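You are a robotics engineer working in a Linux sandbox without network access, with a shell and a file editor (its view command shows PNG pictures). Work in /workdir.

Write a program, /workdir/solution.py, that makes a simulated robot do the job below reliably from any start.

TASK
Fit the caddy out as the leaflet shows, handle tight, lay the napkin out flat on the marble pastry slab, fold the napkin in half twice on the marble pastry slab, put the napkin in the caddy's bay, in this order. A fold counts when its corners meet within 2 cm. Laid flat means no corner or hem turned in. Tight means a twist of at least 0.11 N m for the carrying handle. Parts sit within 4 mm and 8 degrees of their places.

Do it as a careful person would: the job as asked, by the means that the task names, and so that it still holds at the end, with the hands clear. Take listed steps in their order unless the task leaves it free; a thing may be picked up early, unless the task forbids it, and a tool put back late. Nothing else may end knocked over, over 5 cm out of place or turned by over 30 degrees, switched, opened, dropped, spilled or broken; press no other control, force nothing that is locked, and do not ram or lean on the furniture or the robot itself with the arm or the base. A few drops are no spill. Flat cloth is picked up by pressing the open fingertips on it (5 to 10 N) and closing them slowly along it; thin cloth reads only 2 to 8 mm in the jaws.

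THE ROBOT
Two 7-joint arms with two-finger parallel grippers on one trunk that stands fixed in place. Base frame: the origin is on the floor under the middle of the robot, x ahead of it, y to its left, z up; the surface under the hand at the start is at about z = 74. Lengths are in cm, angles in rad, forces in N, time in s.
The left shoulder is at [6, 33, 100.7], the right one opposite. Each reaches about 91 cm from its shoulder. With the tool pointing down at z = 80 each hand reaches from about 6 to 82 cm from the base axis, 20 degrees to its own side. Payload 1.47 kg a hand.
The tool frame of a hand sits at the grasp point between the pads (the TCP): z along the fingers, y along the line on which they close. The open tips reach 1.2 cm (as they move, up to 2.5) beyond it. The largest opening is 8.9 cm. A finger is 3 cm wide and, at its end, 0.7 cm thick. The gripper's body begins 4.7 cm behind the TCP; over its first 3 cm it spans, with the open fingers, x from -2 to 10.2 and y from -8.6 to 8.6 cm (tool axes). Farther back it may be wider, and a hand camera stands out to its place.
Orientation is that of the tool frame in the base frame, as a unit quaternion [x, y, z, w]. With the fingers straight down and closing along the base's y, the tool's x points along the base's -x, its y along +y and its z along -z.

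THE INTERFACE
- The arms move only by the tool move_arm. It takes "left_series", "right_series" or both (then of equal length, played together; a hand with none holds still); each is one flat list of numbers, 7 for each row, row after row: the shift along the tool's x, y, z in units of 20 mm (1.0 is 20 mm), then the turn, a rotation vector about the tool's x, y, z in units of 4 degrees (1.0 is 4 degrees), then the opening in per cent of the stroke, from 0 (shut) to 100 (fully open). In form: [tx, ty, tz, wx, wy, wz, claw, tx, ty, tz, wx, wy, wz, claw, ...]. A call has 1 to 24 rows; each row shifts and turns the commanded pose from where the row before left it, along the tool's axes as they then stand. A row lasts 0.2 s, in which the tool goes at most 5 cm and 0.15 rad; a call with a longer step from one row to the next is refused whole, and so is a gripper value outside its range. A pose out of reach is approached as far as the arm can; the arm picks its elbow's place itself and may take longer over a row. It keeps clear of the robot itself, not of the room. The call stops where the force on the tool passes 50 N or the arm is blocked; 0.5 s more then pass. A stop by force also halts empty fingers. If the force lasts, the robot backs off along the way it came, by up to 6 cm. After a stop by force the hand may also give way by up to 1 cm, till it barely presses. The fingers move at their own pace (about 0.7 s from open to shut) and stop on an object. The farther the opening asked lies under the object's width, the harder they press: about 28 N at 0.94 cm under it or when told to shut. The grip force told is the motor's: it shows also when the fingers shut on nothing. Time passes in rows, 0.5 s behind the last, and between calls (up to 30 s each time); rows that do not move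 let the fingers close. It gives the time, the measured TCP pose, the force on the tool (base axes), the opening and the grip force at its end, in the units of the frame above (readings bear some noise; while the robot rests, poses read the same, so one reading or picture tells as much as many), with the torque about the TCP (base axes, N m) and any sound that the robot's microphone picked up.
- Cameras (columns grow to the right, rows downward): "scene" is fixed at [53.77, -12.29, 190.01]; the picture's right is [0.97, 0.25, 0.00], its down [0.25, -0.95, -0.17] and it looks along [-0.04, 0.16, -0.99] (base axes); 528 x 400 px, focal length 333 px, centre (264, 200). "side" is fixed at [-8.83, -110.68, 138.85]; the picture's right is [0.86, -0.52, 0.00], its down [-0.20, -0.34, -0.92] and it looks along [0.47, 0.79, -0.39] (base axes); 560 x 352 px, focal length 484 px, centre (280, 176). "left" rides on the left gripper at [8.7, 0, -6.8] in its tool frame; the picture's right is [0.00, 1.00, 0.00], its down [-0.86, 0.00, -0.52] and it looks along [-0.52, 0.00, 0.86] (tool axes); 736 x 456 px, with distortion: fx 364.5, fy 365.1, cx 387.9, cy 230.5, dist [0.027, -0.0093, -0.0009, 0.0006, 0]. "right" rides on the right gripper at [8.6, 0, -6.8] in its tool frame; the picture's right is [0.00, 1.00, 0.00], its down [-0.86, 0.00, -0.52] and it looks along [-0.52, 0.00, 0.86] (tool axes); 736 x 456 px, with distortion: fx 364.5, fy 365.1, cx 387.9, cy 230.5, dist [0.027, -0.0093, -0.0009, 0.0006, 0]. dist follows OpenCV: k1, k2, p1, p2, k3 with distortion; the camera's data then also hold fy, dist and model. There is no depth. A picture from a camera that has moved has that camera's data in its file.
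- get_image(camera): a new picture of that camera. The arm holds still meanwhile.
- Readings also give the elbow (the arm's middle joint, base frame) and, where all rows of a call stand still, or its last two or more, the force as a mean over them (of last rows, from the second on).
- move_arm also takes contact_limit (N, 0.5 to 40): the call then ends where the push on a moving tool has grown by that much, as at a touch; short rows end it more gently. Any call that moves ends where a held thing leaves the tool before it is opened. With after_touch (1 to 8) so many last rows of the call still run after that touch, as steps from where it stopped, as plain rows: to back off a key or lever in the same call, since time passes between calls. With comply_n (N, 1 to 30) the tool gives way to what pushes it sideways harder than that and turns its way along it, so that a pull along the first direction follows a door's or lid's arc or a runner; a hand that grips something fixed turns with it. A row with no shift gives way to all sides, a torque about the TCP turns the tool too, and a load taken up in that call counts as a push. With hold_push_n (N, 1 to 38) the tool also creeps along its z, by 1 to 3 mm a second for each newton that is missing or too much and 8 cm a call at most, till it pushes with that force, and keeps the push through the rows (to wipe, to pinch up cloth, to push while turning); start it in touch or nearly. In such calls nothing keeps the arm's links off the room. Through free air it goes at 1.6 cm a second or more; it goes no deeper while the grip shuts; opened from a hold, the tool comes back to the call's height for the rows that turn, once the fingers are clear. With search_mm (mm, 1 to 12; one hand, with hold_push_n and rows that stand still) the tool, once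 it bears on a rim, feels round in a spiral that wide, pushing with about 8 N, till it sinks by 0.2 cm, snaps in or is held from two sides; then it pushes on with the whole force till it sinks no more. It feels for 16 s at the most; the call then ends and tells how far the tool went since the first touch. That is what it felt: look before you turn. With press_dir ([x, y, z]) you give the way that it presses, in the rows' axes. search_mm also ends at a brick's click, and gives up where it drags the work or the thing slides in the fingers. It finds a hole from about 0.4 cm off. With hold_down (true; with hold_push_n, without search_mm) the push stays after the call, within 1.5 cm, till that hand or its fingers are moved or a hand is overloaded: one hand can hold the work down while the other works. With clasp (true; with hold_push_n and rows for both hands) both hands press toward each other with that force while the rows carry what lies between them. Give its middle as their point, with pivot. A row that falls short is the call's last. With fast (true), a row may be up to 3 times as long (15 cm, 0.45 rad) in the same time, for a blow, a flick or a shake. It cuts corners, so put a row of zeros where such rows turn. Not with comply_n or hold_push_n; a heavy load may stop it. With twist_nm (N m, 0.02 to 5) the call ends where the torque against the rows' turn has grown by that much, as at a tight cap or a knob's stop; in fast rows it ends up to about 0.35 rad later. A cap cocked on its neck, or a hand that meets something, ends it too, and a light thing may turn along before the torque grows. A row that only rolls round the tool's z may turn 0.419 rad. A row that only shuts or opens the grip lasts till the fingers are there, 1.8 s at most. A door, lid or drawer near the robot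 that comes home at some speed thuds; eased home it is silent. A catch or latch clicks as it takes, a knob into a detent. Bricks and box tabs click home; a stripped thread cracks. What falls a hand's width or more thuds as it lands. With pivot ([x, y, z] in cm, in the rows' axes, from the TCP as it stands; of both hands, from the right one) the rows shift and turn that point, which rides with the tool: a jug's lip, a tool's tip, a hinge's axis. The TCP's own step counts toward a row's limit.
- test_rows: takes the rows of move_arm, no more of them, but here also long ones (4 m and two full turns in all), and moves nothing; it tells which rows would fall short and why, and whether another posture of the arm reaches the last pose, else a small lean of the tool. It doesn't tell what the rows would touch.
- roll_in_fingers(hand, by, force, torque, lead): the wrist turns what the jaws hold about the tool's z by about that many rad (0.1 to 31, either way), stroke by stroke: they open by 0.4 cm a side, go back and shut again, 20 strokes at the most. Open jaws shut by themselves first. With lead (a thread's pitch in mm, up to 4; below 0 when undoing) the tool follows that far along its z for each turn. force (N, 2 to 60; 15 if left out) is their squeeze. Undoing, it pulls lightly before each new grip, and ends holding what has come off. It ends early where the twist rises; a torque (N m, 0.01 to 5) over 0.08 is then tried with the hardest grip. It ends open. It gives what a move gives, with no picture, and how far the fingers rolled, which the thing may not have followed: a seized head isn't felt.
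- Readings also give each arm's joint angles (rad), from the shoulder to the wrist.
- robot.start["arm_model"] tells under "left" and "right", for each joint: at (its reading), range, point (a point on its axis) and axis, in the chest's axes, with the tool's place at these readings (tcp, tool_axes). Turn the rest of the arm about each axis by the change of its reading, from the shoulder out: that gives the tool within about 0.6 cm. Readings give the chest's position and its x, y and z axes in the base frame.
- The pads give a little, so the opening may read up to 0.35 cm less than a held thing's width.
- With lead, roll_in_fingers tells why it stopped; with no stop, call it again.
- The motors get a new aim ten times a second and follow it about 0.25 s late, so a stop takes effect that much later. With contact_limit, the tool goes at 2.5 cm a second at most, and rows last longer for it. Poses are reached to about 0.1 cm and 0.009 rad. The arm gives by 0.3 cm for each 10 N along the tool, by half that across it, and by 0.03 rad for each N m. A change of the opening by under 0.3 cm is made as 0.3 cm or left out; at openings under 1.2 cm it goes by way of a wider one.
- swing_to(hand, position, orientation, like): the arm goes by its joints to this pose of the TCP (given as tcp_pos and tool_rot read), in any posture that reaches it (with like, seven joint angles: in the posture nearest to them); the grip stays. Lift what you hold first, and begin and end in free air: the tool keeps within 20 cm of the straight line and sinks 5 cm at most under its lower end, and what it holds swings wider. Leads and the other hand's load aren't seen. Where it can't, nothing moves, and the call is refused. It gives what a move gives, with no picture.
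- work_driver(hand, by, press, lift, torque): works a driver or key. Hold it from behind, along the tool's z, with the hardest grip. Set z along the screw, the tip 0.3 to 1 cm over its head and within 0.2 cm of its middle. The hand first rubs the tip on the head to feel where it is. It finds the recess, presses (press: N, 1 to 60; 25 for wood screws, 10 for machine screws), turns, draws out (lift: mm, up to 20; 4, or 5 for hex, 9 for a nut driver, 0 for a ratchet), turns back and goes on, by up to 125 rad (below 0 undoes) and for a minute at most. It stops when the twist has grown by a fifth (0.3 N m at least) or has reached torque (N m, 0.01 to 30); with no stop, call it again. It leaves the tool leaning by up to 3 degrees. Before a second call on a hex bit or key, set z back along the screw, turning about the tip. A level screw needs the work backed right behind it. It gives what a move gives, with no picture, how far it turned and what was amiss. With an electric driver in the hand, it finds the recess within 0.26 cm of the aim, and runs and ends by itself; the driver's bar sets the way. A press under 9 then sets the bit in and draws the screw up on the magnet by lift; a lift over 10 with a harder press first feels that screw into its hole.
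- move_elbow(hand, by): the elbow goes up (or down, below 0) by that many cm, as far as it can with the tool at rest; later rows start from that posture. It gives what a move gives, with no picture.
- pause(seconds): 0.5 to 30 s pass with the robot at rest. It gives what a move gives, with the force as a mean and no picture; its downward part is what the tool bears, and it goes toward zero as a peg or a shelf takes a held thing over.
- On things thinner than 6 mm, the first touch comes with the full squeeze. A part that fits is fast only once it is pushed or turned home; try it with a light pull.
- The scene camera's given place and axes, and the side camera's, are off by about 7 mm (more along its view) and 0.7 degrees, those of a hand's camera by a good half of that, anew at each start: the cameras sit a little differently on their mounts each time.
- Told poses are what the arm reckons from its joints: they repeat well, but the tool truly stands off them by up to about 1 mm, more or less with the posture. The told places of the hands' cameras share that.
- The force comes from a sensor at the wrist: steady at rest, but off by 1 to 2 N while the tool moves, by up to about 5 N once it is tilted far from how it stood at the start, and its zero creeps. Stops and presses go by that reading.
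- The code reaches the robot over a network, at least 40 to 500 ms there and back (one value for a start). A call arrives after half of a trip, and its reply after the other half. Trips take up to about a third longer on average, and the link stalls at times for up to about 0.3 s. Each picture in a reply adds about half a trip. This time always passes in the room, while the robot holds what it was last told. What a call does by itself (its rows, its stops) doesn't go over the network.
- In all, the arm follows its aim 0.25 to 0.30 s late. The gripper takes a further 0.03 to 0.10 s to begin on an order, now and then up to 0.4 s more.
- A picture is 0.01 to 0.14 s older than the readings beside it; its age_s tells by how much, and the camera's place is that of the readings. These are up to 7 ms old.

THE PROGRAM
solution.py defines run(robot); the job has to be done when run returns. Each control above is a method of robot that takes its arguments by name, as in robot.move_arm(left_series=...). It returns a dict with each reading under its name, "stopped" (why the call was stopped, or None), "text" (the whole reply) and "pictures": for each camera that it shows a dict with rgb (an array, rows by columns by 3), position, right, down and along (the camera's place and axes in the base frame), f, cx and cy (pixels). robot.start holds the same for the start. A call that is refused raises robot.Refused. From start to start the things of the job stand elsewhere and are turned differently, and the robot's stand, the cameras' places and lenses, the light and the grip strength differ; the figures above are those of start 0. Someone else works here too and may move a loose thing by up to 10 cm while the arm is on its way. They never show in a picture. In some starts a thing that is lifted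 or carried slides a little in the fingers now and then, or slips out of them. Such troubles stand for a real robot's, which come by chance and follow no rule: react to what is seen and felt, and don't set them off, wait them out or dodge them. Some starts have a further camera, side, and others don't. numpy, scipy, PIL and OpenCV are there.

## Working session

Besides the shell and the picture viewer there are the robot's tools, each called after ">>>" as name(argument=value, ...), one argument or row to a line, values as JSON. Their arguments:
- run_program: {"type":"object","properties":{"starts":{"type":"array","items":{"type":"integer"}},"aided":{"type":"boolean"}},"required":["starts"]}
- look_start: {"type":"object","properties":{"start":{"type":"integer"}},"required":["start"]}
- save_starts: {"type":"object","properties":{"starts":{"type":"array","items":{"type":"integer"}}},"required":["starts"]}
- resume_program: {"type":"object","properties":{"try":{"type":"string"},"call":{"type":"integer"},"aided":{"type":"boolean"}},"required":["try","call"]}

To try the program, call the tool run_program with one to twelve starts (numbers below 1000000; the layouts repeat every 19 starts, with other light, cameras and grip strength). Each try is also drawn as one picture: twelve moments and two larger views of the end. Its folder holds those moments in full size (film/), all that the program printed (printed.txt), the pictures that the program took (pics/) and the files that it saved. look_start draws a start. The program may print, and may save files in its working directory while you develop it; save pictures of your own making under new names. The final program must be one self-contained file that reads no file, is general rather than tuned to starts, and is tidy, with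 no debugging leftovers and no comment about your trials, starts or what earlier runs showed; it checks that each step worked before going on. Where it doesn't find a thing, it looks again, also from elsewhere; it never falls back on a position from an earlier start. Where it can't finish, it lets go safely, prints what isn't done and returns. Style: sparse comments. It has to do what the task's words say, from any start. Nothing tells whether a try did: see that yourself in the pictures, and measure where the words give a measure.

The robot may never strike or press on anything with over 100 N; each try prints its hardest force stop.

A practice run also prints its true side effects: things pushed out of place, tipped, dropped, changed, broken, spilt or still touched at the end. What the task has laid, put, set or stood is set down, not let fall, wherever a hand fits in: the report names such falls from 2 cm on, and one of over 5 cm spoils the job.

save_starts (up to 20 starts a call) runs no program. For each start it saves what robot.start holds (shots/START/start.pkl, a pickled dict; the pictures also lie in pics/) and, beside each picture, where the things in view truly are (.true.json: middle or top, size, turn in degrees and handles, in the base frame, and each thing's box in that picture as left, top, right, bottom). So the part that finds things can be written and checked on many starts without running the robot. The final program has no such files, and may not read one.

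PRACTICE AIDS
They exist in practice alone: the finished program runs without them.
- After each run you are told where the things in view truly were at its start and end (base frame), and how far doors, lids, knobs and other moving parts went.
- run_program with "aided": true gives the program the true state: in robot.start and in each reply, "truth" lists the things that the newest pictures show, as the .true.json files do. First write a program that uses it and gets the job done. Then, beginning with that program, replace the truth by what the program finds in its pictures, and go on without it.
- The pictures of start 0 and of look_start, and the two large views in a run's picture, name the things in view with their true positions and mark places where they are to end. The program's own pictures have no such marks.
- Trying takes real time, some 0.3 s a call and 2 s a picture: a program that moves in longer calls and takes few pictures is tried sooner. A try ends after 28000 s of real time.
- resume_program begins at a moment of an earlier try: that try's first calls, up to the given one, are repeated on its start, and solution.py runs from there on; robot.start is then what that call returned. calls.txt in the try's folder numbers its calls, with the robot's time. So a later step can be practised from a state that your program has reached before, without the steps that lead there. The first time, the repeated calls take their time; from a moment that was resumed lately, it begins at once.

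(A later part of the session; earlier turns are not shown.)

```bash
cd /workdir && ls && wc -l src/*.py && cat src/core.py
```

```text
base0.py
build.sh
c5.py
cal.py
cal005.pkl
cal2.py
cal3.py
cal4.py
cal5.py
cl.py
col.py
fake.py
fing.pkl
fing.py
fing2.py
fing_m.pkl
lay.py
lv.py
m005.pkl
mont.py
old_vein.py
p1.py
p2.py
p3.py
p4.py
pics
runs
shots
solution.py
src
start0
t1.py
t2.py
t3.py
t4.py
t5.py
tr.py
v
  232 src/cloth_do.py
  137 src/cloth_see.py
  392 src/core.py
   31 src/dbg.py
   32 src/exp1.py
   16 src/exp2.py
   13 src/exp3.py
   47 src/exp4.py
   11 src/exp5.py
  264 src/parts_do.py
  187 src/parts_see.py
  141 src/room.py
  165 src/survey.py
 1668 total
"""Fits out the table caddy, then lays out, folds and stows the napkin."""
import itertools
import math
from functools import cached_property

import cv2
import numpy as np
from scipy import ndimage
from scipy.optimize import least_squares
from scipy.spatial.transform import Rotation

HANDS = ("left", "right")
UP = np.array([0.0, 0.0, 1.0])
STROKE = 8.9
TIP = 2.45
CAMERA = np.array([8.7, 0, -6.8])


class Failed(Exception):
    """A step that cannot be done."""


class Halted(Exception):
    """A move that ended before its goal."""


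# ---------------------------------------------------------------- geometry

def unit(v):
    v = np.asarray(v, float)
    return v / (np.linalg.norm(v, axis=-1, keepdims=True) + 1e-12)


def norm(v):
    return float(np.linalg.norm(v))


def wrap(angle):
    return (angle + np.pi) % (2 * np.pi) - np.pi


def ray(angle):
    return np.array([math.cos(angle), math.sin(angle)])


def bearing(v):
    return math.atan2(v[1], v[0])


def across(v):
    return np.array([-v[1], v[0]])


def at(xy, z):
    xy = np.asarray(xy, float)[..., :2]
    return np.concatenate([xy, np.broadcast_to(z, xy.shape[:-1])[..., None]], -1)


def ramp(value, zero, one):
    return np.clip((value - zero) / (one - zero), 0, 1)


def turn(rotvec):
    return Rotation.from_rotvec(rotvec).as_matrix()


def rotvec(matrix):
    return Rotation.from_matrix(matrix).as_rotvec()


def swing(start, end):
    """The rotation vector of the shortest turn from one direction to another."""
    normal = np.cross(start, end)
    return unit(normal) * math.atan2(norm(normal), np.dot(start, end))


def tool(heading, lean=0.0, toward=None):
    """Tool axes with the camera's side at `heading` and the fingers leaning toward `toward`."""
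    c, s = ray(heading)
    toward = heading if toward is None else toward
    tilt = np.stack([lean * np.sin(toward), -lean * np.cos(toward), 0 * lean], -1)
    return turn(tilt) @ np.array([[c, s, 0], [s, -c, 0], [0, 0, -1.0]])


def split(axes):
    """Tool axes as (swing away from straight down, heading)."""
    tilt = swing(-UP, axes[:, 2])
    return tilt, bearing(turn(-tilt) @ axes[:, 0])


def aimed(eye, target, heading):
    """The pose at which the hand's camera stands at `eye` and has `target` in the clear part of its picture."""
    axes = tool(heading)
    axes = turn(swing(axes @ (-0.36, 0, 0.93), target - eye)) @ axes
    return eye - axes @ CAMERA, axes


def tip_length(width):
    return float(np.interp(width, [0, 1.7, 3.5, 5.3, 7.1, 8.9], [2.45, 2.52, 2.44, 2.25, 1.83, 1.22]))


def lattice(*axes):
    return np.stack(np.meshgrid(*axes, indexing="ij"), -1).reshape(-1, len(axes)).astype(float)


class Rect:
    def __init__(self, centre, angle, size=(0, 0)):
        self.centre, self.angle, self.size = np.asarray(centre, float)[:2], angle, np.asarray(size, float)
        self.axes = np.array([ray(angle), across(ray(angle))])

    def local(self, xy):
        return (np.asarray(xy, float)[..., :2] - self.centre) @ self.axes.T

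    def world(self, local):
        return self.centre + np.asarray(local, float)[..., :2] @ self.axes

    def margin(self, xy):
        """How far inside the rectangle; below zero outside."""
        return (self.size / 2 - abs(self.local(xy))).min(-1)

    def corners(self):
        return self.world(np.array([(-1, -1), (1, -1), (1, 1), (-1, 1)]) * self.size / 2)


# ---------------------------------------------------------------- pictures

def pixel_values(image, pixels):
    flat = pixels.astype(np.float32).reshape(-1, 2)
    values = cv2.remap(image, np.resize(flat, (len(flat) // 512 + 1, 512, 2)), None, cv2.INTER_LINEAR)
    return values.reshape((-1,) + image.shape[2:])[:len(flat)].reshape(pixels.shape[:-1] + image.shape[2:])


class View:
    """A picture with the place of its camera."""

    def __init__(self, picture, hand=None, pose=None, width=None, mount=None, white=None):
        self.rgb = np.asarray(picture["rgb"])
        self.hand, self.pose, self.width, self.white = hand, pose, width, white
        axes = np.array([picture["right"], picture["down"], picture["along"]], float).T
        self.told = (np.array(picture["position"], float), Rotation.from_matrix(axes).as_matrix())
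        self.focal = np.array([picture["f"], picture.get("fy", picture["f"])], float)
        self.centre = np.array([picture["cx"], picture["cy"]], float) - 0.5
        self.dist = np.array(picture.get("dist", np.zeros(5)), float)
        self.correct(np.zeros(6) if mount is None else mount)
        self.clear = np.ones(self.rgb.shape[:2], np.float32)
        if pose is not None:
            half, tip = width / 2, tip_length(width) + 0.3
            for side in (-1, 1):
                corners = [(x, side * y, z) for x in (-1.8, 1.8)
                           for y, z in ((half - 0.2, tip), (half + 1.2, tip), (half - 0.2, -4.7),
                                        (half + 2.4, tip - 4.2), (half + 4.4, -4.7))]
                self.hide(pose[0] + np.array(corners) @ pose[1].T)

    def correct(self, mount):
        origin, axes = self.told
        self.origin, self.axes = origin + axes @ mount[:3], axes @ turn(mount[3:])
        return self

    def hide(self, points):
        cv2.fillConvexPoly(self.clear, cv2.convexHull(self.project(points).round().astype(np.int32)), 0)

    def _distort(self, x, y):
        k1, k2, p1, p2, k3 = self.dist
        x, y = np.clip(x, -9, 9), np.clip(y, -9, 9)
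        r2 = np.minimum(x * x + y * y, 2.5)
        gain = 1 + r2 * (k1 + r2 * (k2 + r2 * k3))
        return (x * gain + 2 * p1 * x * y + p2 * (r2 + 2 * x * x),
                y * gain + p1 * (r2 + 2 * y * y) + 2 * p2 * x * y)

    def project(self, points):
        local = (np.asarray(points, float) - self.origin) @ self.axes
        depth = np.maximum(local[..., 2], 1e-3)
        x, y = self._distort(local[..., 0] / depth, local[..., 1] / depth)
        return np.stack([x, y], -1) * self.focal + self.centre

    def sample(self, image, points):
        return pixel_values(image, self.project(points))

    def sees(self, points):
        return self.sample(self.clear, points) > 0.99

    @cached_property
    def soft(self):
        return cv2.GaussianBlur(self.rgb.astype(np.float32), (0, 0), 0.8) + 4

    @cached_property
    def paints(self):
        """How much each pixel looks like each of the things' surfaces, from 0 to 1."""
        red, light, blue = np.moveaxis(np.log(self.soft / np.float32(self.white)), -1, 0)
        red, blue = red - light, blue - light
        walnut = ramp(red + 0.6 * blue, 0.09, 0.16) * ramp(light, -0.45, -0.7)
        dark = ramp(light, -0.6, -1.0)
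        return {"silver": ramp(blue, -0.2, -0.08) * ramp(red, 0.14, 0.07) * ramp(light, -1.3, -0.9),
                "cream": ramp(light, -0.95, -0.65) * ramp(blue, -0.48, -0.33),
                "black": dark * (1 - walnut * ramp(blue, -0.35, -0.25)),
                "green": ramp(red + 0.38 * blue, -0.04, -0.12) * ramp(red, 0.17, 0.1),
                "yellow": ramp(blue, -0.42, -0.62) * ramp(red, 0.07, 0.13) * ramp(red + 0.4 * blue, 0.05, 0.0),
                "walnut": walnut, "dark": dark}


class Grid:
    """A level map: rows run along x, columns along y."""

    def __init__(self, centre, half, step, z):
        self.step, self.z = step, z
        self.corner = np.asarray(centre[:2], float) - half
        self.shape = tuple(int(round(n)) + 1 for n in 2 * np.broadcast_to(half, 2) / step)
        self.xy = self.place(np.moveaxis(np.indices(self.shape), 0, -1))
        self.points = at(self.xy, z)

    def place(self, cells):
        return self.corner + np.asarray(cells, float) * self.step

    def cell(self, xy):
        return (np.asarray(xy, float)[..., :2] - self.corner) / self.step

    def read(self, image, xy):
        return pixel_values(image.astype(np.float32), self.cell(xy)[..., ::-1])


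def fit_edges(views, curves, spread, reaches=(6, 3.5, 2.5)):
    """Shifts a model onto the edges in the pictures; gives the shift and the share of edges found in place.

    curves(view, shift) gives the edge points in sight as a function of the shift, and their directions.
    Each picture may also be off by about a pixel as a whole.
    """
    count, spread = len(spread), np.array(spread, float)
    x = np.zeros(count + 2 * len(views))
    for reach in reaches:
        steps, slopes, gaps, weights, total = np.arange(-reach, reach + 0.1, 0.5), [], [], [], 0
        for index, view in enumerate(views):
            points, ways = curves(view, x[:count] * spread)
            pixels = view.project(points(x[:count] * spread))
            normals = unit(view.project(points(x[:count] * spread) + 0.01 * ways) - pixels)[:, ::-1] * (-1, 1)
            slope, own = np.zeros((len(pixels), len(x))), slice(count + 2 * index, count + 2 * index + 2)
            for i, nudge in enumerate(0.01 * np.eye(count)):
                slope[:, i] = 100 * ((view.project(points((x[:count] + nudge) * spread)) - pixels) * normals).sum(1)
            slope[:, own] = 0.6 * normals
            probes = (pixels + 0.6 * x[own])[:, None] + steps[:, None] * normals[:, None]
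            ahead, behind = (pixel_values(view.soft, probes + side * normals[:, None]) for side in (1, -1))
            change = (ahead - behind) / (ahead + behind + 1).mean(1, keepdims=True)
            change = 2 * np.linalg.norm(2 * change - change[..., 1:2] * (1.6, 1.3, 1.6), axis=-1)
            peak = np.argmax(change * np.exp(-0.7 * (steps / reach) ** 2), 1)
            strength = change[np.arange(len(peak)), peak]
            near = np.maximum(change - 0.7 * strength[:, None], 0) * (abs(steps - steps[peak, None]) < 2.1) + 1e-9
            seen = pixel_values(view.clear, probes).min(1) > 0.99
            slopes.append(slope)
            gaps.append(near @ steps / near.sum(1) + slope @ x)
            weights.append(seen * ramp(strength, 0.05, 0.14))
            total += seen.sum()
        slopes, gaps, weights = map(np.concatenate, (slopes, gaps, weights))
        for _ in range(8):
            misfit = slopes @ x - gaps
            trust = 0.5 * weights / (1 + (misfit / (0.25 * reach)) ** 2)
            x = np.linalg.solve(slopes.T * trust @ slopes + np.eye(len(x)), slopes.T * trust @ gaps)
    return x[:count] * spread, float(weights @ ramp(abs(misfit), 1.6, 0.8) / max(total, 20))


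# ---------------------------------------------------------------- robot

class Rig:
    """The two arms and their cameras, addressed by poses in the base frame."""

    def __init__(self, robot):
        self.robot, self.state = robot, robot.start
        self.grip = dict.fromkeys(HANDS, 100.0)
        self.mount, self.white = {}, {}
        chest = np.array(robot.start["chest position"], float)
        model = robot.start["arm_model"]
        self.shoulder = {hand: chest + model[hand]["point"][0] for hand in HANDS}
        self.sense = {hand: -np.sign(np.dot(model[hand]["axis"][6], model[hand]["tool_axes"][2]))
                      for hand in HANDS}
        self.table = 74.0

    def pose(self, hand):
        return (np.array(self.state[hand + "_tcp_pos"], float),
                Rotation.from_quat(self.state[hand + "_tool_rot"]).as_matrix())

    def width(self, hand):
        return float(self.state[hand + "_gripper_width"])

    def force(self, hand):
        return np.array(self.state.get(hand + "_mean force", self.state[hand + "_ft_force"]), float)

    def outward(self, hand, point):
        return bearing(np.asarray(point)[:2] - self.shoulder[hand][:2])

    def wrist(self, hand):
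        """How far the camera's side is turned from pointing away from the shoulder."""
        position, axes = self.pose(hand)
        joint = self.sense[hand] * self.state[hand + "_joint angles"][6]
        return joint + wrap(split(axes)[1] - self.outward(hand, position) - joint)

    def slack(self, hand, position, axes):
        """How much farther the arm could stretch, or fold, at this pose."""
        arm = position - 24.7 * axes[..., 2] - self.shoulder[hand]
        along = (arm * axes[..., 2]).sum(-1)
        stretch = np.hypot(along, np.sqrt((arm * arm).sum(-1) - along ** 2) - 7.6)
        return np.minimum(64.4 - stretch, np.linalg.norm(arm[..., :2], axis=-1) - 22.0)

    def call(self, name, **arguments):
        try:
            self.state = getattr(self.robot, name)(**arguments)
        except self.robot.Refused as refusal:
            raise Halted(str(refusal)) from refusal
        if "out of reach" in self.state["text"]:
            raise Halted("a pose is out of reach")
        return self.state["stopped"]

    def look(self, camera):
        hand = ()
        if camera in HANDS:
            self.call("pause", seconds=0.5)
            hand = camera, self.pose(camera), self.width(camera), self.mount.get(camera)
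        return View(self.picture(camera), *hand, white=self.white.get(camera))

    def picture(self, camera):
        return self.robot.get_image(camera=camera)["pictures"][camera]

    def leg(self, hand, start, end, wrist, step):
        """The poses between two poses, turning the way that the wrist can."""
        (p0, r0), (p1, r1) = start, end
        (swing0, heading0), (swing1, heading1) = split(r0), split(r1)
        spin = wrap(heading1 - heading0)
        after = wrist + spin - wrap(self.outward(hand, p1) - self.outward(hand, p0))
        if abs(after) > max(np.pi, abs(wrist)) and abs(spin) > 0.15:
            spin, after = spin - math.copysign(2 * np.pi, after), after - math.copysign(2 * np.pi, after)
        tilt = norm(swing1 - swing0)
        turning = math.hypot(spin, tilt) + 0.3 * min(abs(spin), tilt)
        count = max(norm(p1 - p0) / step, turning / 0.145, 1)

        def pose_at(t):
            return p0 + t * (p1 - p0), turn(swing0 + t * (swing1 - swing0)) @ tool(heading0 + t * spin)

        return math.ceil(count - 1e-6), pose_at, after

    def trace(self, stations, step=4.5):
        """Each hand's (position, axes, grip) row by row, through stations that give hands such a triple.

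        None keeps a value; a station may also give its own "step" and a least number of "rows".
        """
        hands = [hand for hand in HANDS if any(hand in station for station in stations)]
        trace = {hand: [(*self.pose(hand), self.grip[hand])] for hand in hands}
        wrist = {hand: self.wrist(hand) for hand in hands}
        for station in stations:
            legs = {}
            for hand in hands:
                given = tuple(station.get(hand, ())) + (None,) * 3
                position, axes, grip = (old if new is None else new for old, new in zip(trace[hand][-1], given))
                rows, pose_at, wrist[hand] = self.leg(hand, trace[hand][-1][:2], (position, axes), wrist[hand],
                                                      station.get("step", step))
                legs[hand] = rows, pose_at, float(np.clip(grip, 0, 100))
            count = max(max(rows for rows, _, _ in legs.values()), station.get("rows", 1))
            for hand, (_, pose_at, grip) in legs.items():
                trace[hand] += [(*pose_at((i + 1) / count), grip) for i in range(count)]
        return trace

    def play(self, rows, **options):
        """Runs rows for one hand or both; tells whether they ended at a touch that was asked for."""
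        total = len(next(iter(rows.values())))
        size = math.ceil(total / math.ceil(total / 24))
        for first in range(0, total, size):
            parts = {hand: part[first:first + size] for hand, part in rows.items()}
            self.grip.update({hand: part[-1][6] for hand, part in parts.items()})
            stopped = self.call("move_arm", **options, **{hand + "_series": [float(v) for row in part for v in row]
                                                          for hand, part in parts.items()})
            if stopped and any(words in stopped for words in ("passed its limit", "blocked", "left the tool")):
                raise Halted(stopped)
            if stopped:
                return True
        return False

    def move(self, stations, step=4.5, **options):
        return self.play({hand: [[*(r0.T @ (p1 - p0) / 2), *(np.degrees(rotvec(r0.T @ r1)) / 4), grip]
                                 for (p0, r0, _), (p1, r1, grip) in zip(trace, trace[1:])]
                          for hand, trace in self.trace(stations, step).items()}, **options)

    def go(self, hand, *stops, step=4.5, **options):
        return self.move([{hand: stop} for stop in stops], step, **options)

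    def above(self, hand, height, grip=None):
        """The hand's pose, raised if it is lower than this over the table."""
        position = self.pose(hand)[0]
        return at(position, max(position[2], self.table + height)), None, grip

    def over(self, hand, spot, height, offset=(0, 0)):
        """The pose for a picture of a spot on the table."""
        return aimed(at(np.add(spot[:2], offset), self.table + height), at(spot, self.table), self.outward(hand, spot))

    def parked(self, hand):
        side = np.sign(self.shoulder[hand][1])
        return at(self.shoulder[hand][:2] + [34, 10 * side], self.table + 34), tool(0.3 * side, 0.25)
```

```bash
cd /workdir && cat src/room.py src/parts_see.py
```

```text
# ---------------------------------------------------------------- room for the hands

# The hand behind its fingers as spheres (x, y, z, radius) in the tool's axes.
BODY = np.array([(0, 0, -6.7, 2.0), (0, 3.3, -6.7, 2.0), (0, -3.3, -6.7, 2.0), (0, 6.5, -6.8, 2.2),
                 (0, -6.5, -6.8, 2.2), (4.2, 0, -7.0, 2.3), (8.0, 1.6, -7.1, 2.5), (8.0, -1.6, -7.1, 2.5),
                 (6, 0, -12, 3.0), (0, 0, -12, 4.4), (0, 0, -18, 5.2), (0, 0, -25, 5.5)])
FOREARM = np.array([7.6, 15.0, 23.0, 31.0])
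ARM_RADII = np.concatenate([BODY[:, 3], np.full(len(FOREARM), 6.0)])
WRIST_RANGE = 2.85
AMPLE = 3.0


def finger_shape(width):
    y, tip = width / 2, tip_length(width)
    one = np.array([(x, y + 0.38, tip - 0.4, 0.42) for x in (-1.1, 0, 1.1)]
                   + [(x, y + 0.6, tip - 1.7, 0.62) for x in (-0.9, 0.9)]
                   + [(x, y + 1.1, tip - 3.4, 1.1) for x in (-0.5, 0.5)] + [(0, y + 2.0, -3.4, 1.9)])
    return np.concatenate([one, one * (1, -1, 1, 1)])


class Room:
    """Boxes with rounded sides that the hands keep clear of, and ways between them."""

    def __init__(self, rig):
        self.rig, self.boxes = rig, {}

    def add(self, name, rect, top, radius=0.0):
        self.boxes[name] = rect, top, radius

    def distance(self, points, skip=()):
        nearest = np.full(points.shape[:-1], 99.0)
        for name, (rect, top, radius) in self.boxes.items():
            if name not in skip:
                beside = np.linalg.norm(np.maximum(abs(rect.local(points)) - rect.size / 2, 0), axis=-1)
                nearest = np.minimum(nearest, np.hypot(np.maximum(beside - radius, 0), np.maximum(points[..., 2] - top, 0)))
        return nearest

    def arm(self, hand, positions, axes):
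        body = positions[:, None] + BODY[:, :3] @ axes.transpose(0, 2, 1)
        back = unit(self.rig.shoulder[hand] + 12 * UP - body[:, -1])
        return np.concatenate([body, body[:, -1:] + FOREARM[:, None] * back[:, None]], 1)

    def margins(self, hand, positions, axes, front, skip=(), floor=None):
        """The least room left in each pose by the arm and by the spheres at its front."""
        arm, ahead = self.arm(hand, positions, axes), positions[:, None] + front[:, :3] @ axes.transpose(0, 2, 1)
        room = [self.rig.slack(hand, positions, axes),
                (self.distance(np.concatenate([arm, ahead], 1), skip) - np.append(ARM_RADII, front[:, 3])).min(1),
                (arm[..., 2] - ARM_RADII).min(1) - max(self.rig.table, floor or 0)]
        if floor:
            room.append((ahead[..., 2] - front[:, 3]).min(1) - floor + 0.4)
        return np.min(room, axis=0)

    def travel(self, hand, goal, front, floor, skip=(), grip=None):
        """Takes a hand to a pose by the lowest way that is free."""
        rig = self.rig
        start, ways = rig.pose(hand), []
        lowest = min((p + front[:, :3] @ axes.T)[:, 2].min() - p[2] for p, axes in (start, goal)) - front[:, 3].min()
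        pose_at = rig.leg(hand, start, goal, rig.wrist(hand), 1)[1]
        aside = at(across(unit((goal[0] - start[0])[:2])), 0)
        options = lattice((0, 1.5, 3, 5, 8, 12, 17, 26), (0, -6, 6, -12, 12), (0.5, 1, 0))
        for lift, detour, turned in sorted(options, key=lambda option: abs(option) @ (1, 0.15, 0)):
            first, last = (at(p, max(p[2], floor + 0.7 - lowest + lift)) for p in (start[0], goal[0]))
            way = [(first, start[1]), ((first + last) / 2 + detour * aside, pose_at(turned)[1], grip), (last, goal[1]), goal]
            trace = rig.trace([{hand: stop} for stop in way[:3]], 1.5)[hand]
            positions, axes = (np.array(column) for column in list(zip(*trace))[:2])
            level = np.linalg.norm(positions[:, None, :2] - [first[:2], last[:2]], axis=-1).min(1) > 1.0
            level |= np.array([min(norm(r - start[1]), norm(r - goal[1])) > 0.2 for r in axes])
            margin = self.margins(hand, positions, axes, front, skip)[level].min(initial=AMPLE)
            ways.append((margin - 0.002 * len(ways), way))
            if margin > 0.65:
                break
        rig.go(hand, *max(ways, key=lambda way: way[0])[1])

    def postures(self, grips, leans, front):
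        """For hands given as (fingertips, heading, wrist) the best of their (lean, toward): score and axes."""
        options = []
        for hand, (tips, heading, wrist) in grips.items():
            choices = np.array(leans(hand, tips, heading))
            axes = tool(heading, choices[:, 0], choices[:, 1])
            positions = tips - TIP * axes[..., 2]
            margin = np.minimum(self.margins(hand, positions, axes, front), min(AMPLE, 10 * (WRIST_RANGE - abs(wrist))))
            options.append((margin, choices[:, 0] ** 2, axes, self.arm(hand, positions, axes)))
        score, cost = options[0][:2]
        if len(options) == 2:
            (margin0, cost0, _, arm0), (margin1, cost1, _, arm1) = options
            apart = np.linalg.norm(arm0[:, None, :, None] - arm1[None, :, None], axis=-1)
            apart = (apart - ARM_RADII[:, None] - ARM_RADII).min((2, 3))
            score, cost = np.minimum(np.minimum.outer(margin0, margin1), apart - 1.0), np.add.outer(cost0, cost1)
        best = np.unravel_index(np.argmax(score - 2 * cost + 4 * np.minimum(score, 1)), score.shape)
        return float(score[best] - 0.5 * cost[best]), {hand: option[2][i] for hand, option, i in zip(grips, options, best)}


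def calibrate(rig, hand, spot):
    """Finds how a camera sits on its mount, with bare marble behind the fingers."""
    for heading in rig.outward(hand, spot) + np.array([0.0, 0.5]):
        views = []
        for height in (21, 14):
            rig.go(hand, (at(spot + 0.25 * height * ray(heading), rig.table + height), tool(heading, 0.4), 100))
            views.append(rig.look(hand))
        rig.mount[hand] = fit_mount(views)
        if rig.mount[hand] is not None:
            return


def survey(rig, room):
    """Finds the slab, the leaflet and the table's height, and calibrates the cameras on the way."""
    for shift in ((0, 0), (10, 0), (0, 12), (0, -12)):
        spots = {hand: rig.shoulder[hand][:2] * (1, 0.75) + (43, 0) + shift for hand in HANDS}
        rig.move([{hand: rig.above(hand, 34, 100) for hand in HANDS},
                  {hand: rig.over(hand, spots[hand], 52, (-10, 0)) for hand in HANDS}])
        views = [rig.look(camera) for camera in ("left", "right", "scene")]
        slab, bare = find_slab(views, rig.table)
        if slab:
            break
    else:
        raise Failed("the marble slab was not found")
    rig.move([{hand: rig.over(hand, spots[hand] * (1, 0.6) + (27, 10), 44, (-36, spots[hand][1] / 2)) for hand in HANDS}])
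    views += [rig.look(hand) for hand in HANDS]
    rig.move([{hand: rig.parked(hand) for hand in HANDS}])
    for hand in HANDS:
        calibrate(rig, hand, bare)
        if hand == "right":
            rig.go(hand, (at(bare, rig.table + 5), tool(rig.outward(hand, bare))))
            if rig.go(hand, (at(bare, rig.table - 1), None), step=0.4, contact_limit=2):
                rig.call("pause", seconds=0.5)
                rig.table = rig.pose(hand)[0][2] - tip_length(rig.width(hand)) + 0.03 * rig.force(hand)[2]
        rig.go(hand, rig.above(hand, 16), rig.parked(hand))
    for view in views:
        view.correct(np.zeros(6) if rig.mount.get(view.hand) is None else rig.mount[view.hand])
    slab = refine_slab([view for view in views if view.hand], slab, rig.table)
    for view in views:
        white = marble_white(view, slab, rig.table)
        view.white = rig.white.setdefault(view.hand or "scene", np.array([215.0, 205, 190]) if white is None else white)
    leaflet = find_leaflet(views, slab, rig.table)
    log(rig, 'survey', slab.centre, slab.angle, rig.table, 'leaf', leaflet and (leaflet.centre, np.degrees(leaflet.angle)), find_leaflet.info, rig.mount, rig.white)
    if leaflet is None:
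        raise Failed("the leaflet was not found")
    for level in range(1, 5):
        room.add(f"leaflet {level}", Rect(leaflet.centre, leaflet.angle, (LEAFLET[0] * (1.25 - level / 4), LEAFLET[1])),
                 rig.table + LEAFLET_HEIGHT * level / 4, 0.3)
    return slab, views
# ---------------------------------------------------------------- seeing the caddy and its parts

CADDY, CADDY_TOP = (26.0, 28.4), 2.8
BAY, BAY_CENTRE, BAY_DEPTH = (24.4, 21.0), (0, -2.85), 1.2
HOLE_ROW = 11.3
HOLES = {"handle": (-0.56, 0.38), "salt shaker": (-10.08, 1.76), "pepper shaker": (-5.32, 1.76),
         "toothpick holder": (3.85, 1.48), "mustard pot": (9.35, 2.29)}


def caddy_edges(eye, holes):
    """The rims of these holes and the caddy's outline, as seen from a place in its own frame."""
    corners = at(Rect((0, 0), 0, CADDY).corners(), 0)
    sides = [(a, b) for a, b in zip(corners, np.roll(corners, -1, 0))]
    points, ways = lines(*[(a - drop, b - drop) for a, b in sides
                           for drop in [1.8 * UP * (across(b - a) @ (eye - a)[:2] < 0)]], pitch=1.5)
    for x, radius in (HOLES[name] for name in holes):
        angles = np.linspace(0, 2 * np.pi, int(12 + 12 * radius), False)
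        out = at(np.stack([np.cos(angles), np.sin(angles)], 1), 0)
        points, ways = np.concatenate([points, (x, HOLE_ROW, 0) + radius * out]), np.concatenate([ways, np.cross(UP, out)])
    return points, ways


def find_caddy(views, table, holes=tuple(HOLES)):
    """The caddy's outline and the height of its top; its holes tell which way round it stands."""
    grid = Grid((52, 10), (42, 62), 0.5, table + CADDY_TOP - 0.4)
    votes = sum(view.sample((2 * view.paints["walnut"] - 1) * view.clear, grid.points) for view in views)
    rect, score = fit_rectangle(grid, votes / np.maximum(sum(view.sample(view.clear, grid.points) for view in views), 1),
                                CADDY, 1.5)
    found = []
    for quarter in range(4):
        turned = Rect(rect.centre, rect.angle + quarter * np.pi / 2, CADDY)
        found.append(fit_outline(views, turned, table + CADDY_TOP, lambda eye: caddy_edges(eye, holes),
                                 (1.0, 0.04, 0.3), (12, 7, 4, 2.5)))
    best = max(found, key=lambda fit: fit[2])
    find_caddy.info = score, [round(f[2], 2) for f in found]
    return best[:2] if score > 0.5 and best[2] > 0.35 else None


def sideways(axis, toward):
    """Two directions square to an axis, the first as near to `toward` as can be."""
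    second = unit(np.cross(axis, toward + (1e-4, 2e-4, 0)))
    return np.cross(second, axis), second


class Place:
    """Where a part is: the middle of its foot and the direction of its axis."""

    def __init__(self, foot, axis=UP, score=0.0):
        self.foot, self.axis, self.score = np.array(foot, float), unit(axis), score
        self.tilt = math.acos(min(self.axis[2], 1.0))

    def along(self, height):
        return self.foot + height * self.axis


class Shape:
    """A turned part: its profile as (height, radius, paint up to the next point), and the rims that show."""

    def __init__(self, profile, rims, key, crisp=99.0):
        self.profile = np.array([point[:2] for point in profile], float)
        self.height, self.radius = self.profile.max(0)
        self.rims, self.key, self.crisp = rims, key, crisp
        self.spots = {}
        for (z0, r0, paint), (z1, r1, _) in zip(profile, profile[1:]):
            if paint:
                inner, outer = self.spots.setdefault(paint, ([], []))
                length, upright = math.hypot(z1 - z0, r1 - r0), z1 - z0 > abs(r1 - r0)
                angles = np.linspace(-1.2, 1.2, 5) if upright else np.linspace(-np.pi, np.pi, 8, endpoint=False)
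                for t in (0.15, 0.5, 0.85) if length > 1 else (0.5,):
                    z, r = z0 + t * (z1 - z0), r0 + t * (r1 - r0)
                    inner += [(z, r, a, (r0 - r1) * r, (z1 - z0) * r) for a in angles]
                    rim = max(r0, r1) if upright else self.radius_at(z0 - 0.05)
                    outer += [(z, rim + 0.5, a) for a in ((-1.57, 1.57) if upright else (-1.57, -2.4, 3.14, 2.4, 1.57))]

    def radius_at(self, z):
        return np.interp(z, *self.profile.T, left=0, right=0)

    def likeness(self, views, feet, axes):
        """How well the pictures' colours fit the part in each of these places, up to 1."""
        sums = {paint: np.zeros((4, len(feet))) for paint in self.spots}
        for view in views:
            sight = unit(view.origin - feet - axes * self.height / 2)
            frame = np.stack([axes, *sideways(axes, sight)], 1)
            facing = (frame[:, :2] * sight[:, None]).sum(-1)
            for paint, groups in self.spots.items():
                for row, spots in zip((0, 2), groups):
                    z, r, angle, *normal = np.array(spots).T
                    pixels = view.project(feet[:, None] + np.stack([z, r * np.cos(angle), r * np.sin(angle)], 1) @ frame)
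                    weight = pixel_values(view.clear, pixels)
                    if normal:
                        weight = weight * np.maximum(facing @ [normal[0], normal[1] * np.cos(angle)], 0) ** 2
                    sums[paint][row] += (weight * pixel_values(view.paints[paint], pixels)).sum(1)
                    sums[paint][row + 1] += weight.sum(1)
        marks = [(inside + 0.1) / (seen + 0.4) - 0.7 * (paint != "cream") * (outside + 1.5) / (around + 2)
                 for paint, (inside, seen, outside, around) in sums.items()]
        return (np.mean(marks, 0) + np.min(marks, 0)) / 2

    def refine(self, views, place, spread, reaches=(6, 3.5, 2.5)):
        """The place fitted to the part's edges; spread is the leeway (level, upward, tilt)."""
        middle, tilts = place.along(self.height / 2), np.array(sideways(place.axis, UP))

        def moved(shift):
            axis = unit(place.axis + shift[3:] @ tilts)
            return middle + shift[:3] - axis * self.height / 2, axis

        def curves(view, shift):
            foot, axis = moved(shift)
            frame = np.array([axis, *sideways(axis, view.origin - foot)])
            eye = frame @ (view.origin - foot)
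            rings = {(z, r) for z, r in self.profile if z <= self.crisp} | set(self.rims)
            spots = [(z, r, a, 0, (z, r) in self.rims) for z, r in sorted(rings)
                     for a in np.linspace(-np.pi, np.pi, int(16 * r), False)]
            for (z0, r0), (z1, r1) in zip(self.profile, self.profile[1:]):
                if r0 == r1 and eye[1] > 0.3 * abs(eye[0]):
                    spots += [(z, r0, side * math.acos(min(r0 / eye[1], 1)), 1, 0)
                              for z in np.arange(z0 + 0.25, z1 - 0.2, 0.5) for side in (-1, 1)]
            z, r, angle, straight, inner = np.array(spots).T
            local = np.stack([z, r * np.cos(angle), r * np.sin(angle)], 1)
            rays = local[:, None] + unit(eye - local)[:, None] * np.outer((1, -1), np.geomspace(0.1, 11, 30)).reshape(-1, 1)
            free = np.hypot(rays[..., 1], rays[..., 2]) > self.radius_at(rays[..., 0]) - 0.015
            shown = free[:, :30].all(1) & (free[:, 30:].all(1) | (inner > 0))
            ways = np.stack([straight, (straight - 1) * np.sin(angle), (1 - straight) * np.cos(angle)], 1)

            def points(shift):
                foot, axis = moved(shift)
                return foot + local[shown] @ np.array([axis, *sideways(axis, frame[1])])

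            return points, ways[shown] @ frame

        level, upward, tilt = spread
        shift, share = fit_edges(views, curves, (level, level, upward, tilt, tilt), reaches)
        foot, axis = moved(shift)
        like = self.likeness(views, foot[None], axis[None])[0]
        place = Place(foot, axis, (share + like) / 2); place.info = share, like
        return place

    def nearby(self, views, place, ways, reach):
        """The best place by colours within reach of a given one, along two directions."""
        for span in (reach, reach / 6):
            steps = lattice(*[np.linspace(-span, span, 13)] * 2)
            feet = place.foot + steps @ ways
            marks = self.likeness(views, feet, np.tile(place.axis, (len(feet), 1)))
            place = Place(feet[np.argmax(marks - 0.01 * np.linalg.norm(steps, axis=1))], place.axis)
        return place

    def search(self, views, grid, allowed, floors, tilts):
        """The part's likeliest place within a map, standing or at any of these tilts."""
        height, paint = self.key
        keys = [cv2.blur(view.paints[paint] * view.clear, (9, 9)) for view in views]
        found = []
        for tilt, floor in itertools.product(tilts, floors):
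            rise = height * math.cos(tilt) + self.radius * math.sin(tilt) * (1 if tilt > 1 else 0.3)
            points = grid.points + (floor + rise - grid.z) * UP
            mark = (sum(view.sample(key, points) for view, key in zip(views, keys))
                    / (sum(view.sample(view.clear, points) for view in views) + 0.3)) * allowed
            mark -= 0.8 * cv2.blur(mark, (int(7 / grid.step),) * 2)
            mark += 0.3 * (mark - ndimage.maximum_filter(mark, 9))
            points = points.reshape(-1, 3)[np.argsort(-mark.ravel())[:80 if tilt else 400]]
            angles = np.linspace(0, 2 * np.pi, 1 + int(20 * math.sin(tilt)), False)
            axes = np.tile([at(math.sin(tilt) * ray(angle), math.cos(tilt)) for angle in angles], (len(points), 1))
            feet = np.repeat(points, len(angles), 0) - height * axes
            marks = self.likeness(views, feet, axes)
            for _ in range(2):
                best = np.argmax(marks)
                marks[np.linalg.norm(feet - feet[best], axis=1) < 2.5] = -1
                place = self.nearby(views, Place(feet[best], axes[best]), np.eye(3)[:2], 0.6)
                found.append(self.refine(views, place, (1.0, 0.5, 0.2 if tilt else 0.002), (7, 5, 3.5, 2.5)))
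        return max(found, key=lambda place: place.score - 0.03 * (place.tilt > 0.02))


def shaker(paint):
    return Shape([(0.08, 1.68, paint), (5.0, 1.68, None), (5.3, 1.48, None), (6.22, 1.48, "silver"), (6.6, 0, None)],
                 [(5.3, 1.48), (6.22, 1.48)], (6.2, "silver"))


SHAPES = {
    "handle": Shape([(0, 0.3, None), (0.8, 0.3, None), (0.801, 0.8, None), (1.15, 0.8, None), (1.151, 0.47, None),
                     (7.7, 0.47, None), (8.1, 1.27, "walnut"), (10.1, 1.27, "walnut"), (10.6, 0.9, "walnut"),
                     (10.601, 0, None)], [], (9.4, "walnut")),
    "salt shaker": shaker("cream"),
    "pepper shaker": shaker("black"),
    "toothpick holder": Shape([(0.08, 1.37, "green"), (4.6, 1.37, None), (4.601, 1.0, None), (6.0, 0.95, "dark"),
                               (6.2, 0, None)], [(4.6, 1.14)], (5.2, "dark"), 4.6),
    "mustard pot": Shape([(0.08, 2.18, "yellow"), (4.18, 2.18, "yellow"), (4.19, 1.87, "dark"), (4.2, 0, None)],
                         [(4.19, 1.87)], (3.8, "dark"), 4.0),
    "lid": Shape([(0, 1.8, None), (0.6, 1.8, None), (0.601, 2.2, None), (0.85, 2.17, "yellow"), (1.0, 0.52, None),
                  (2.65, 0.52, None), (2.7, 0, None)], [(2.65, 0.52)], (1.0, "yellow"))}
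```

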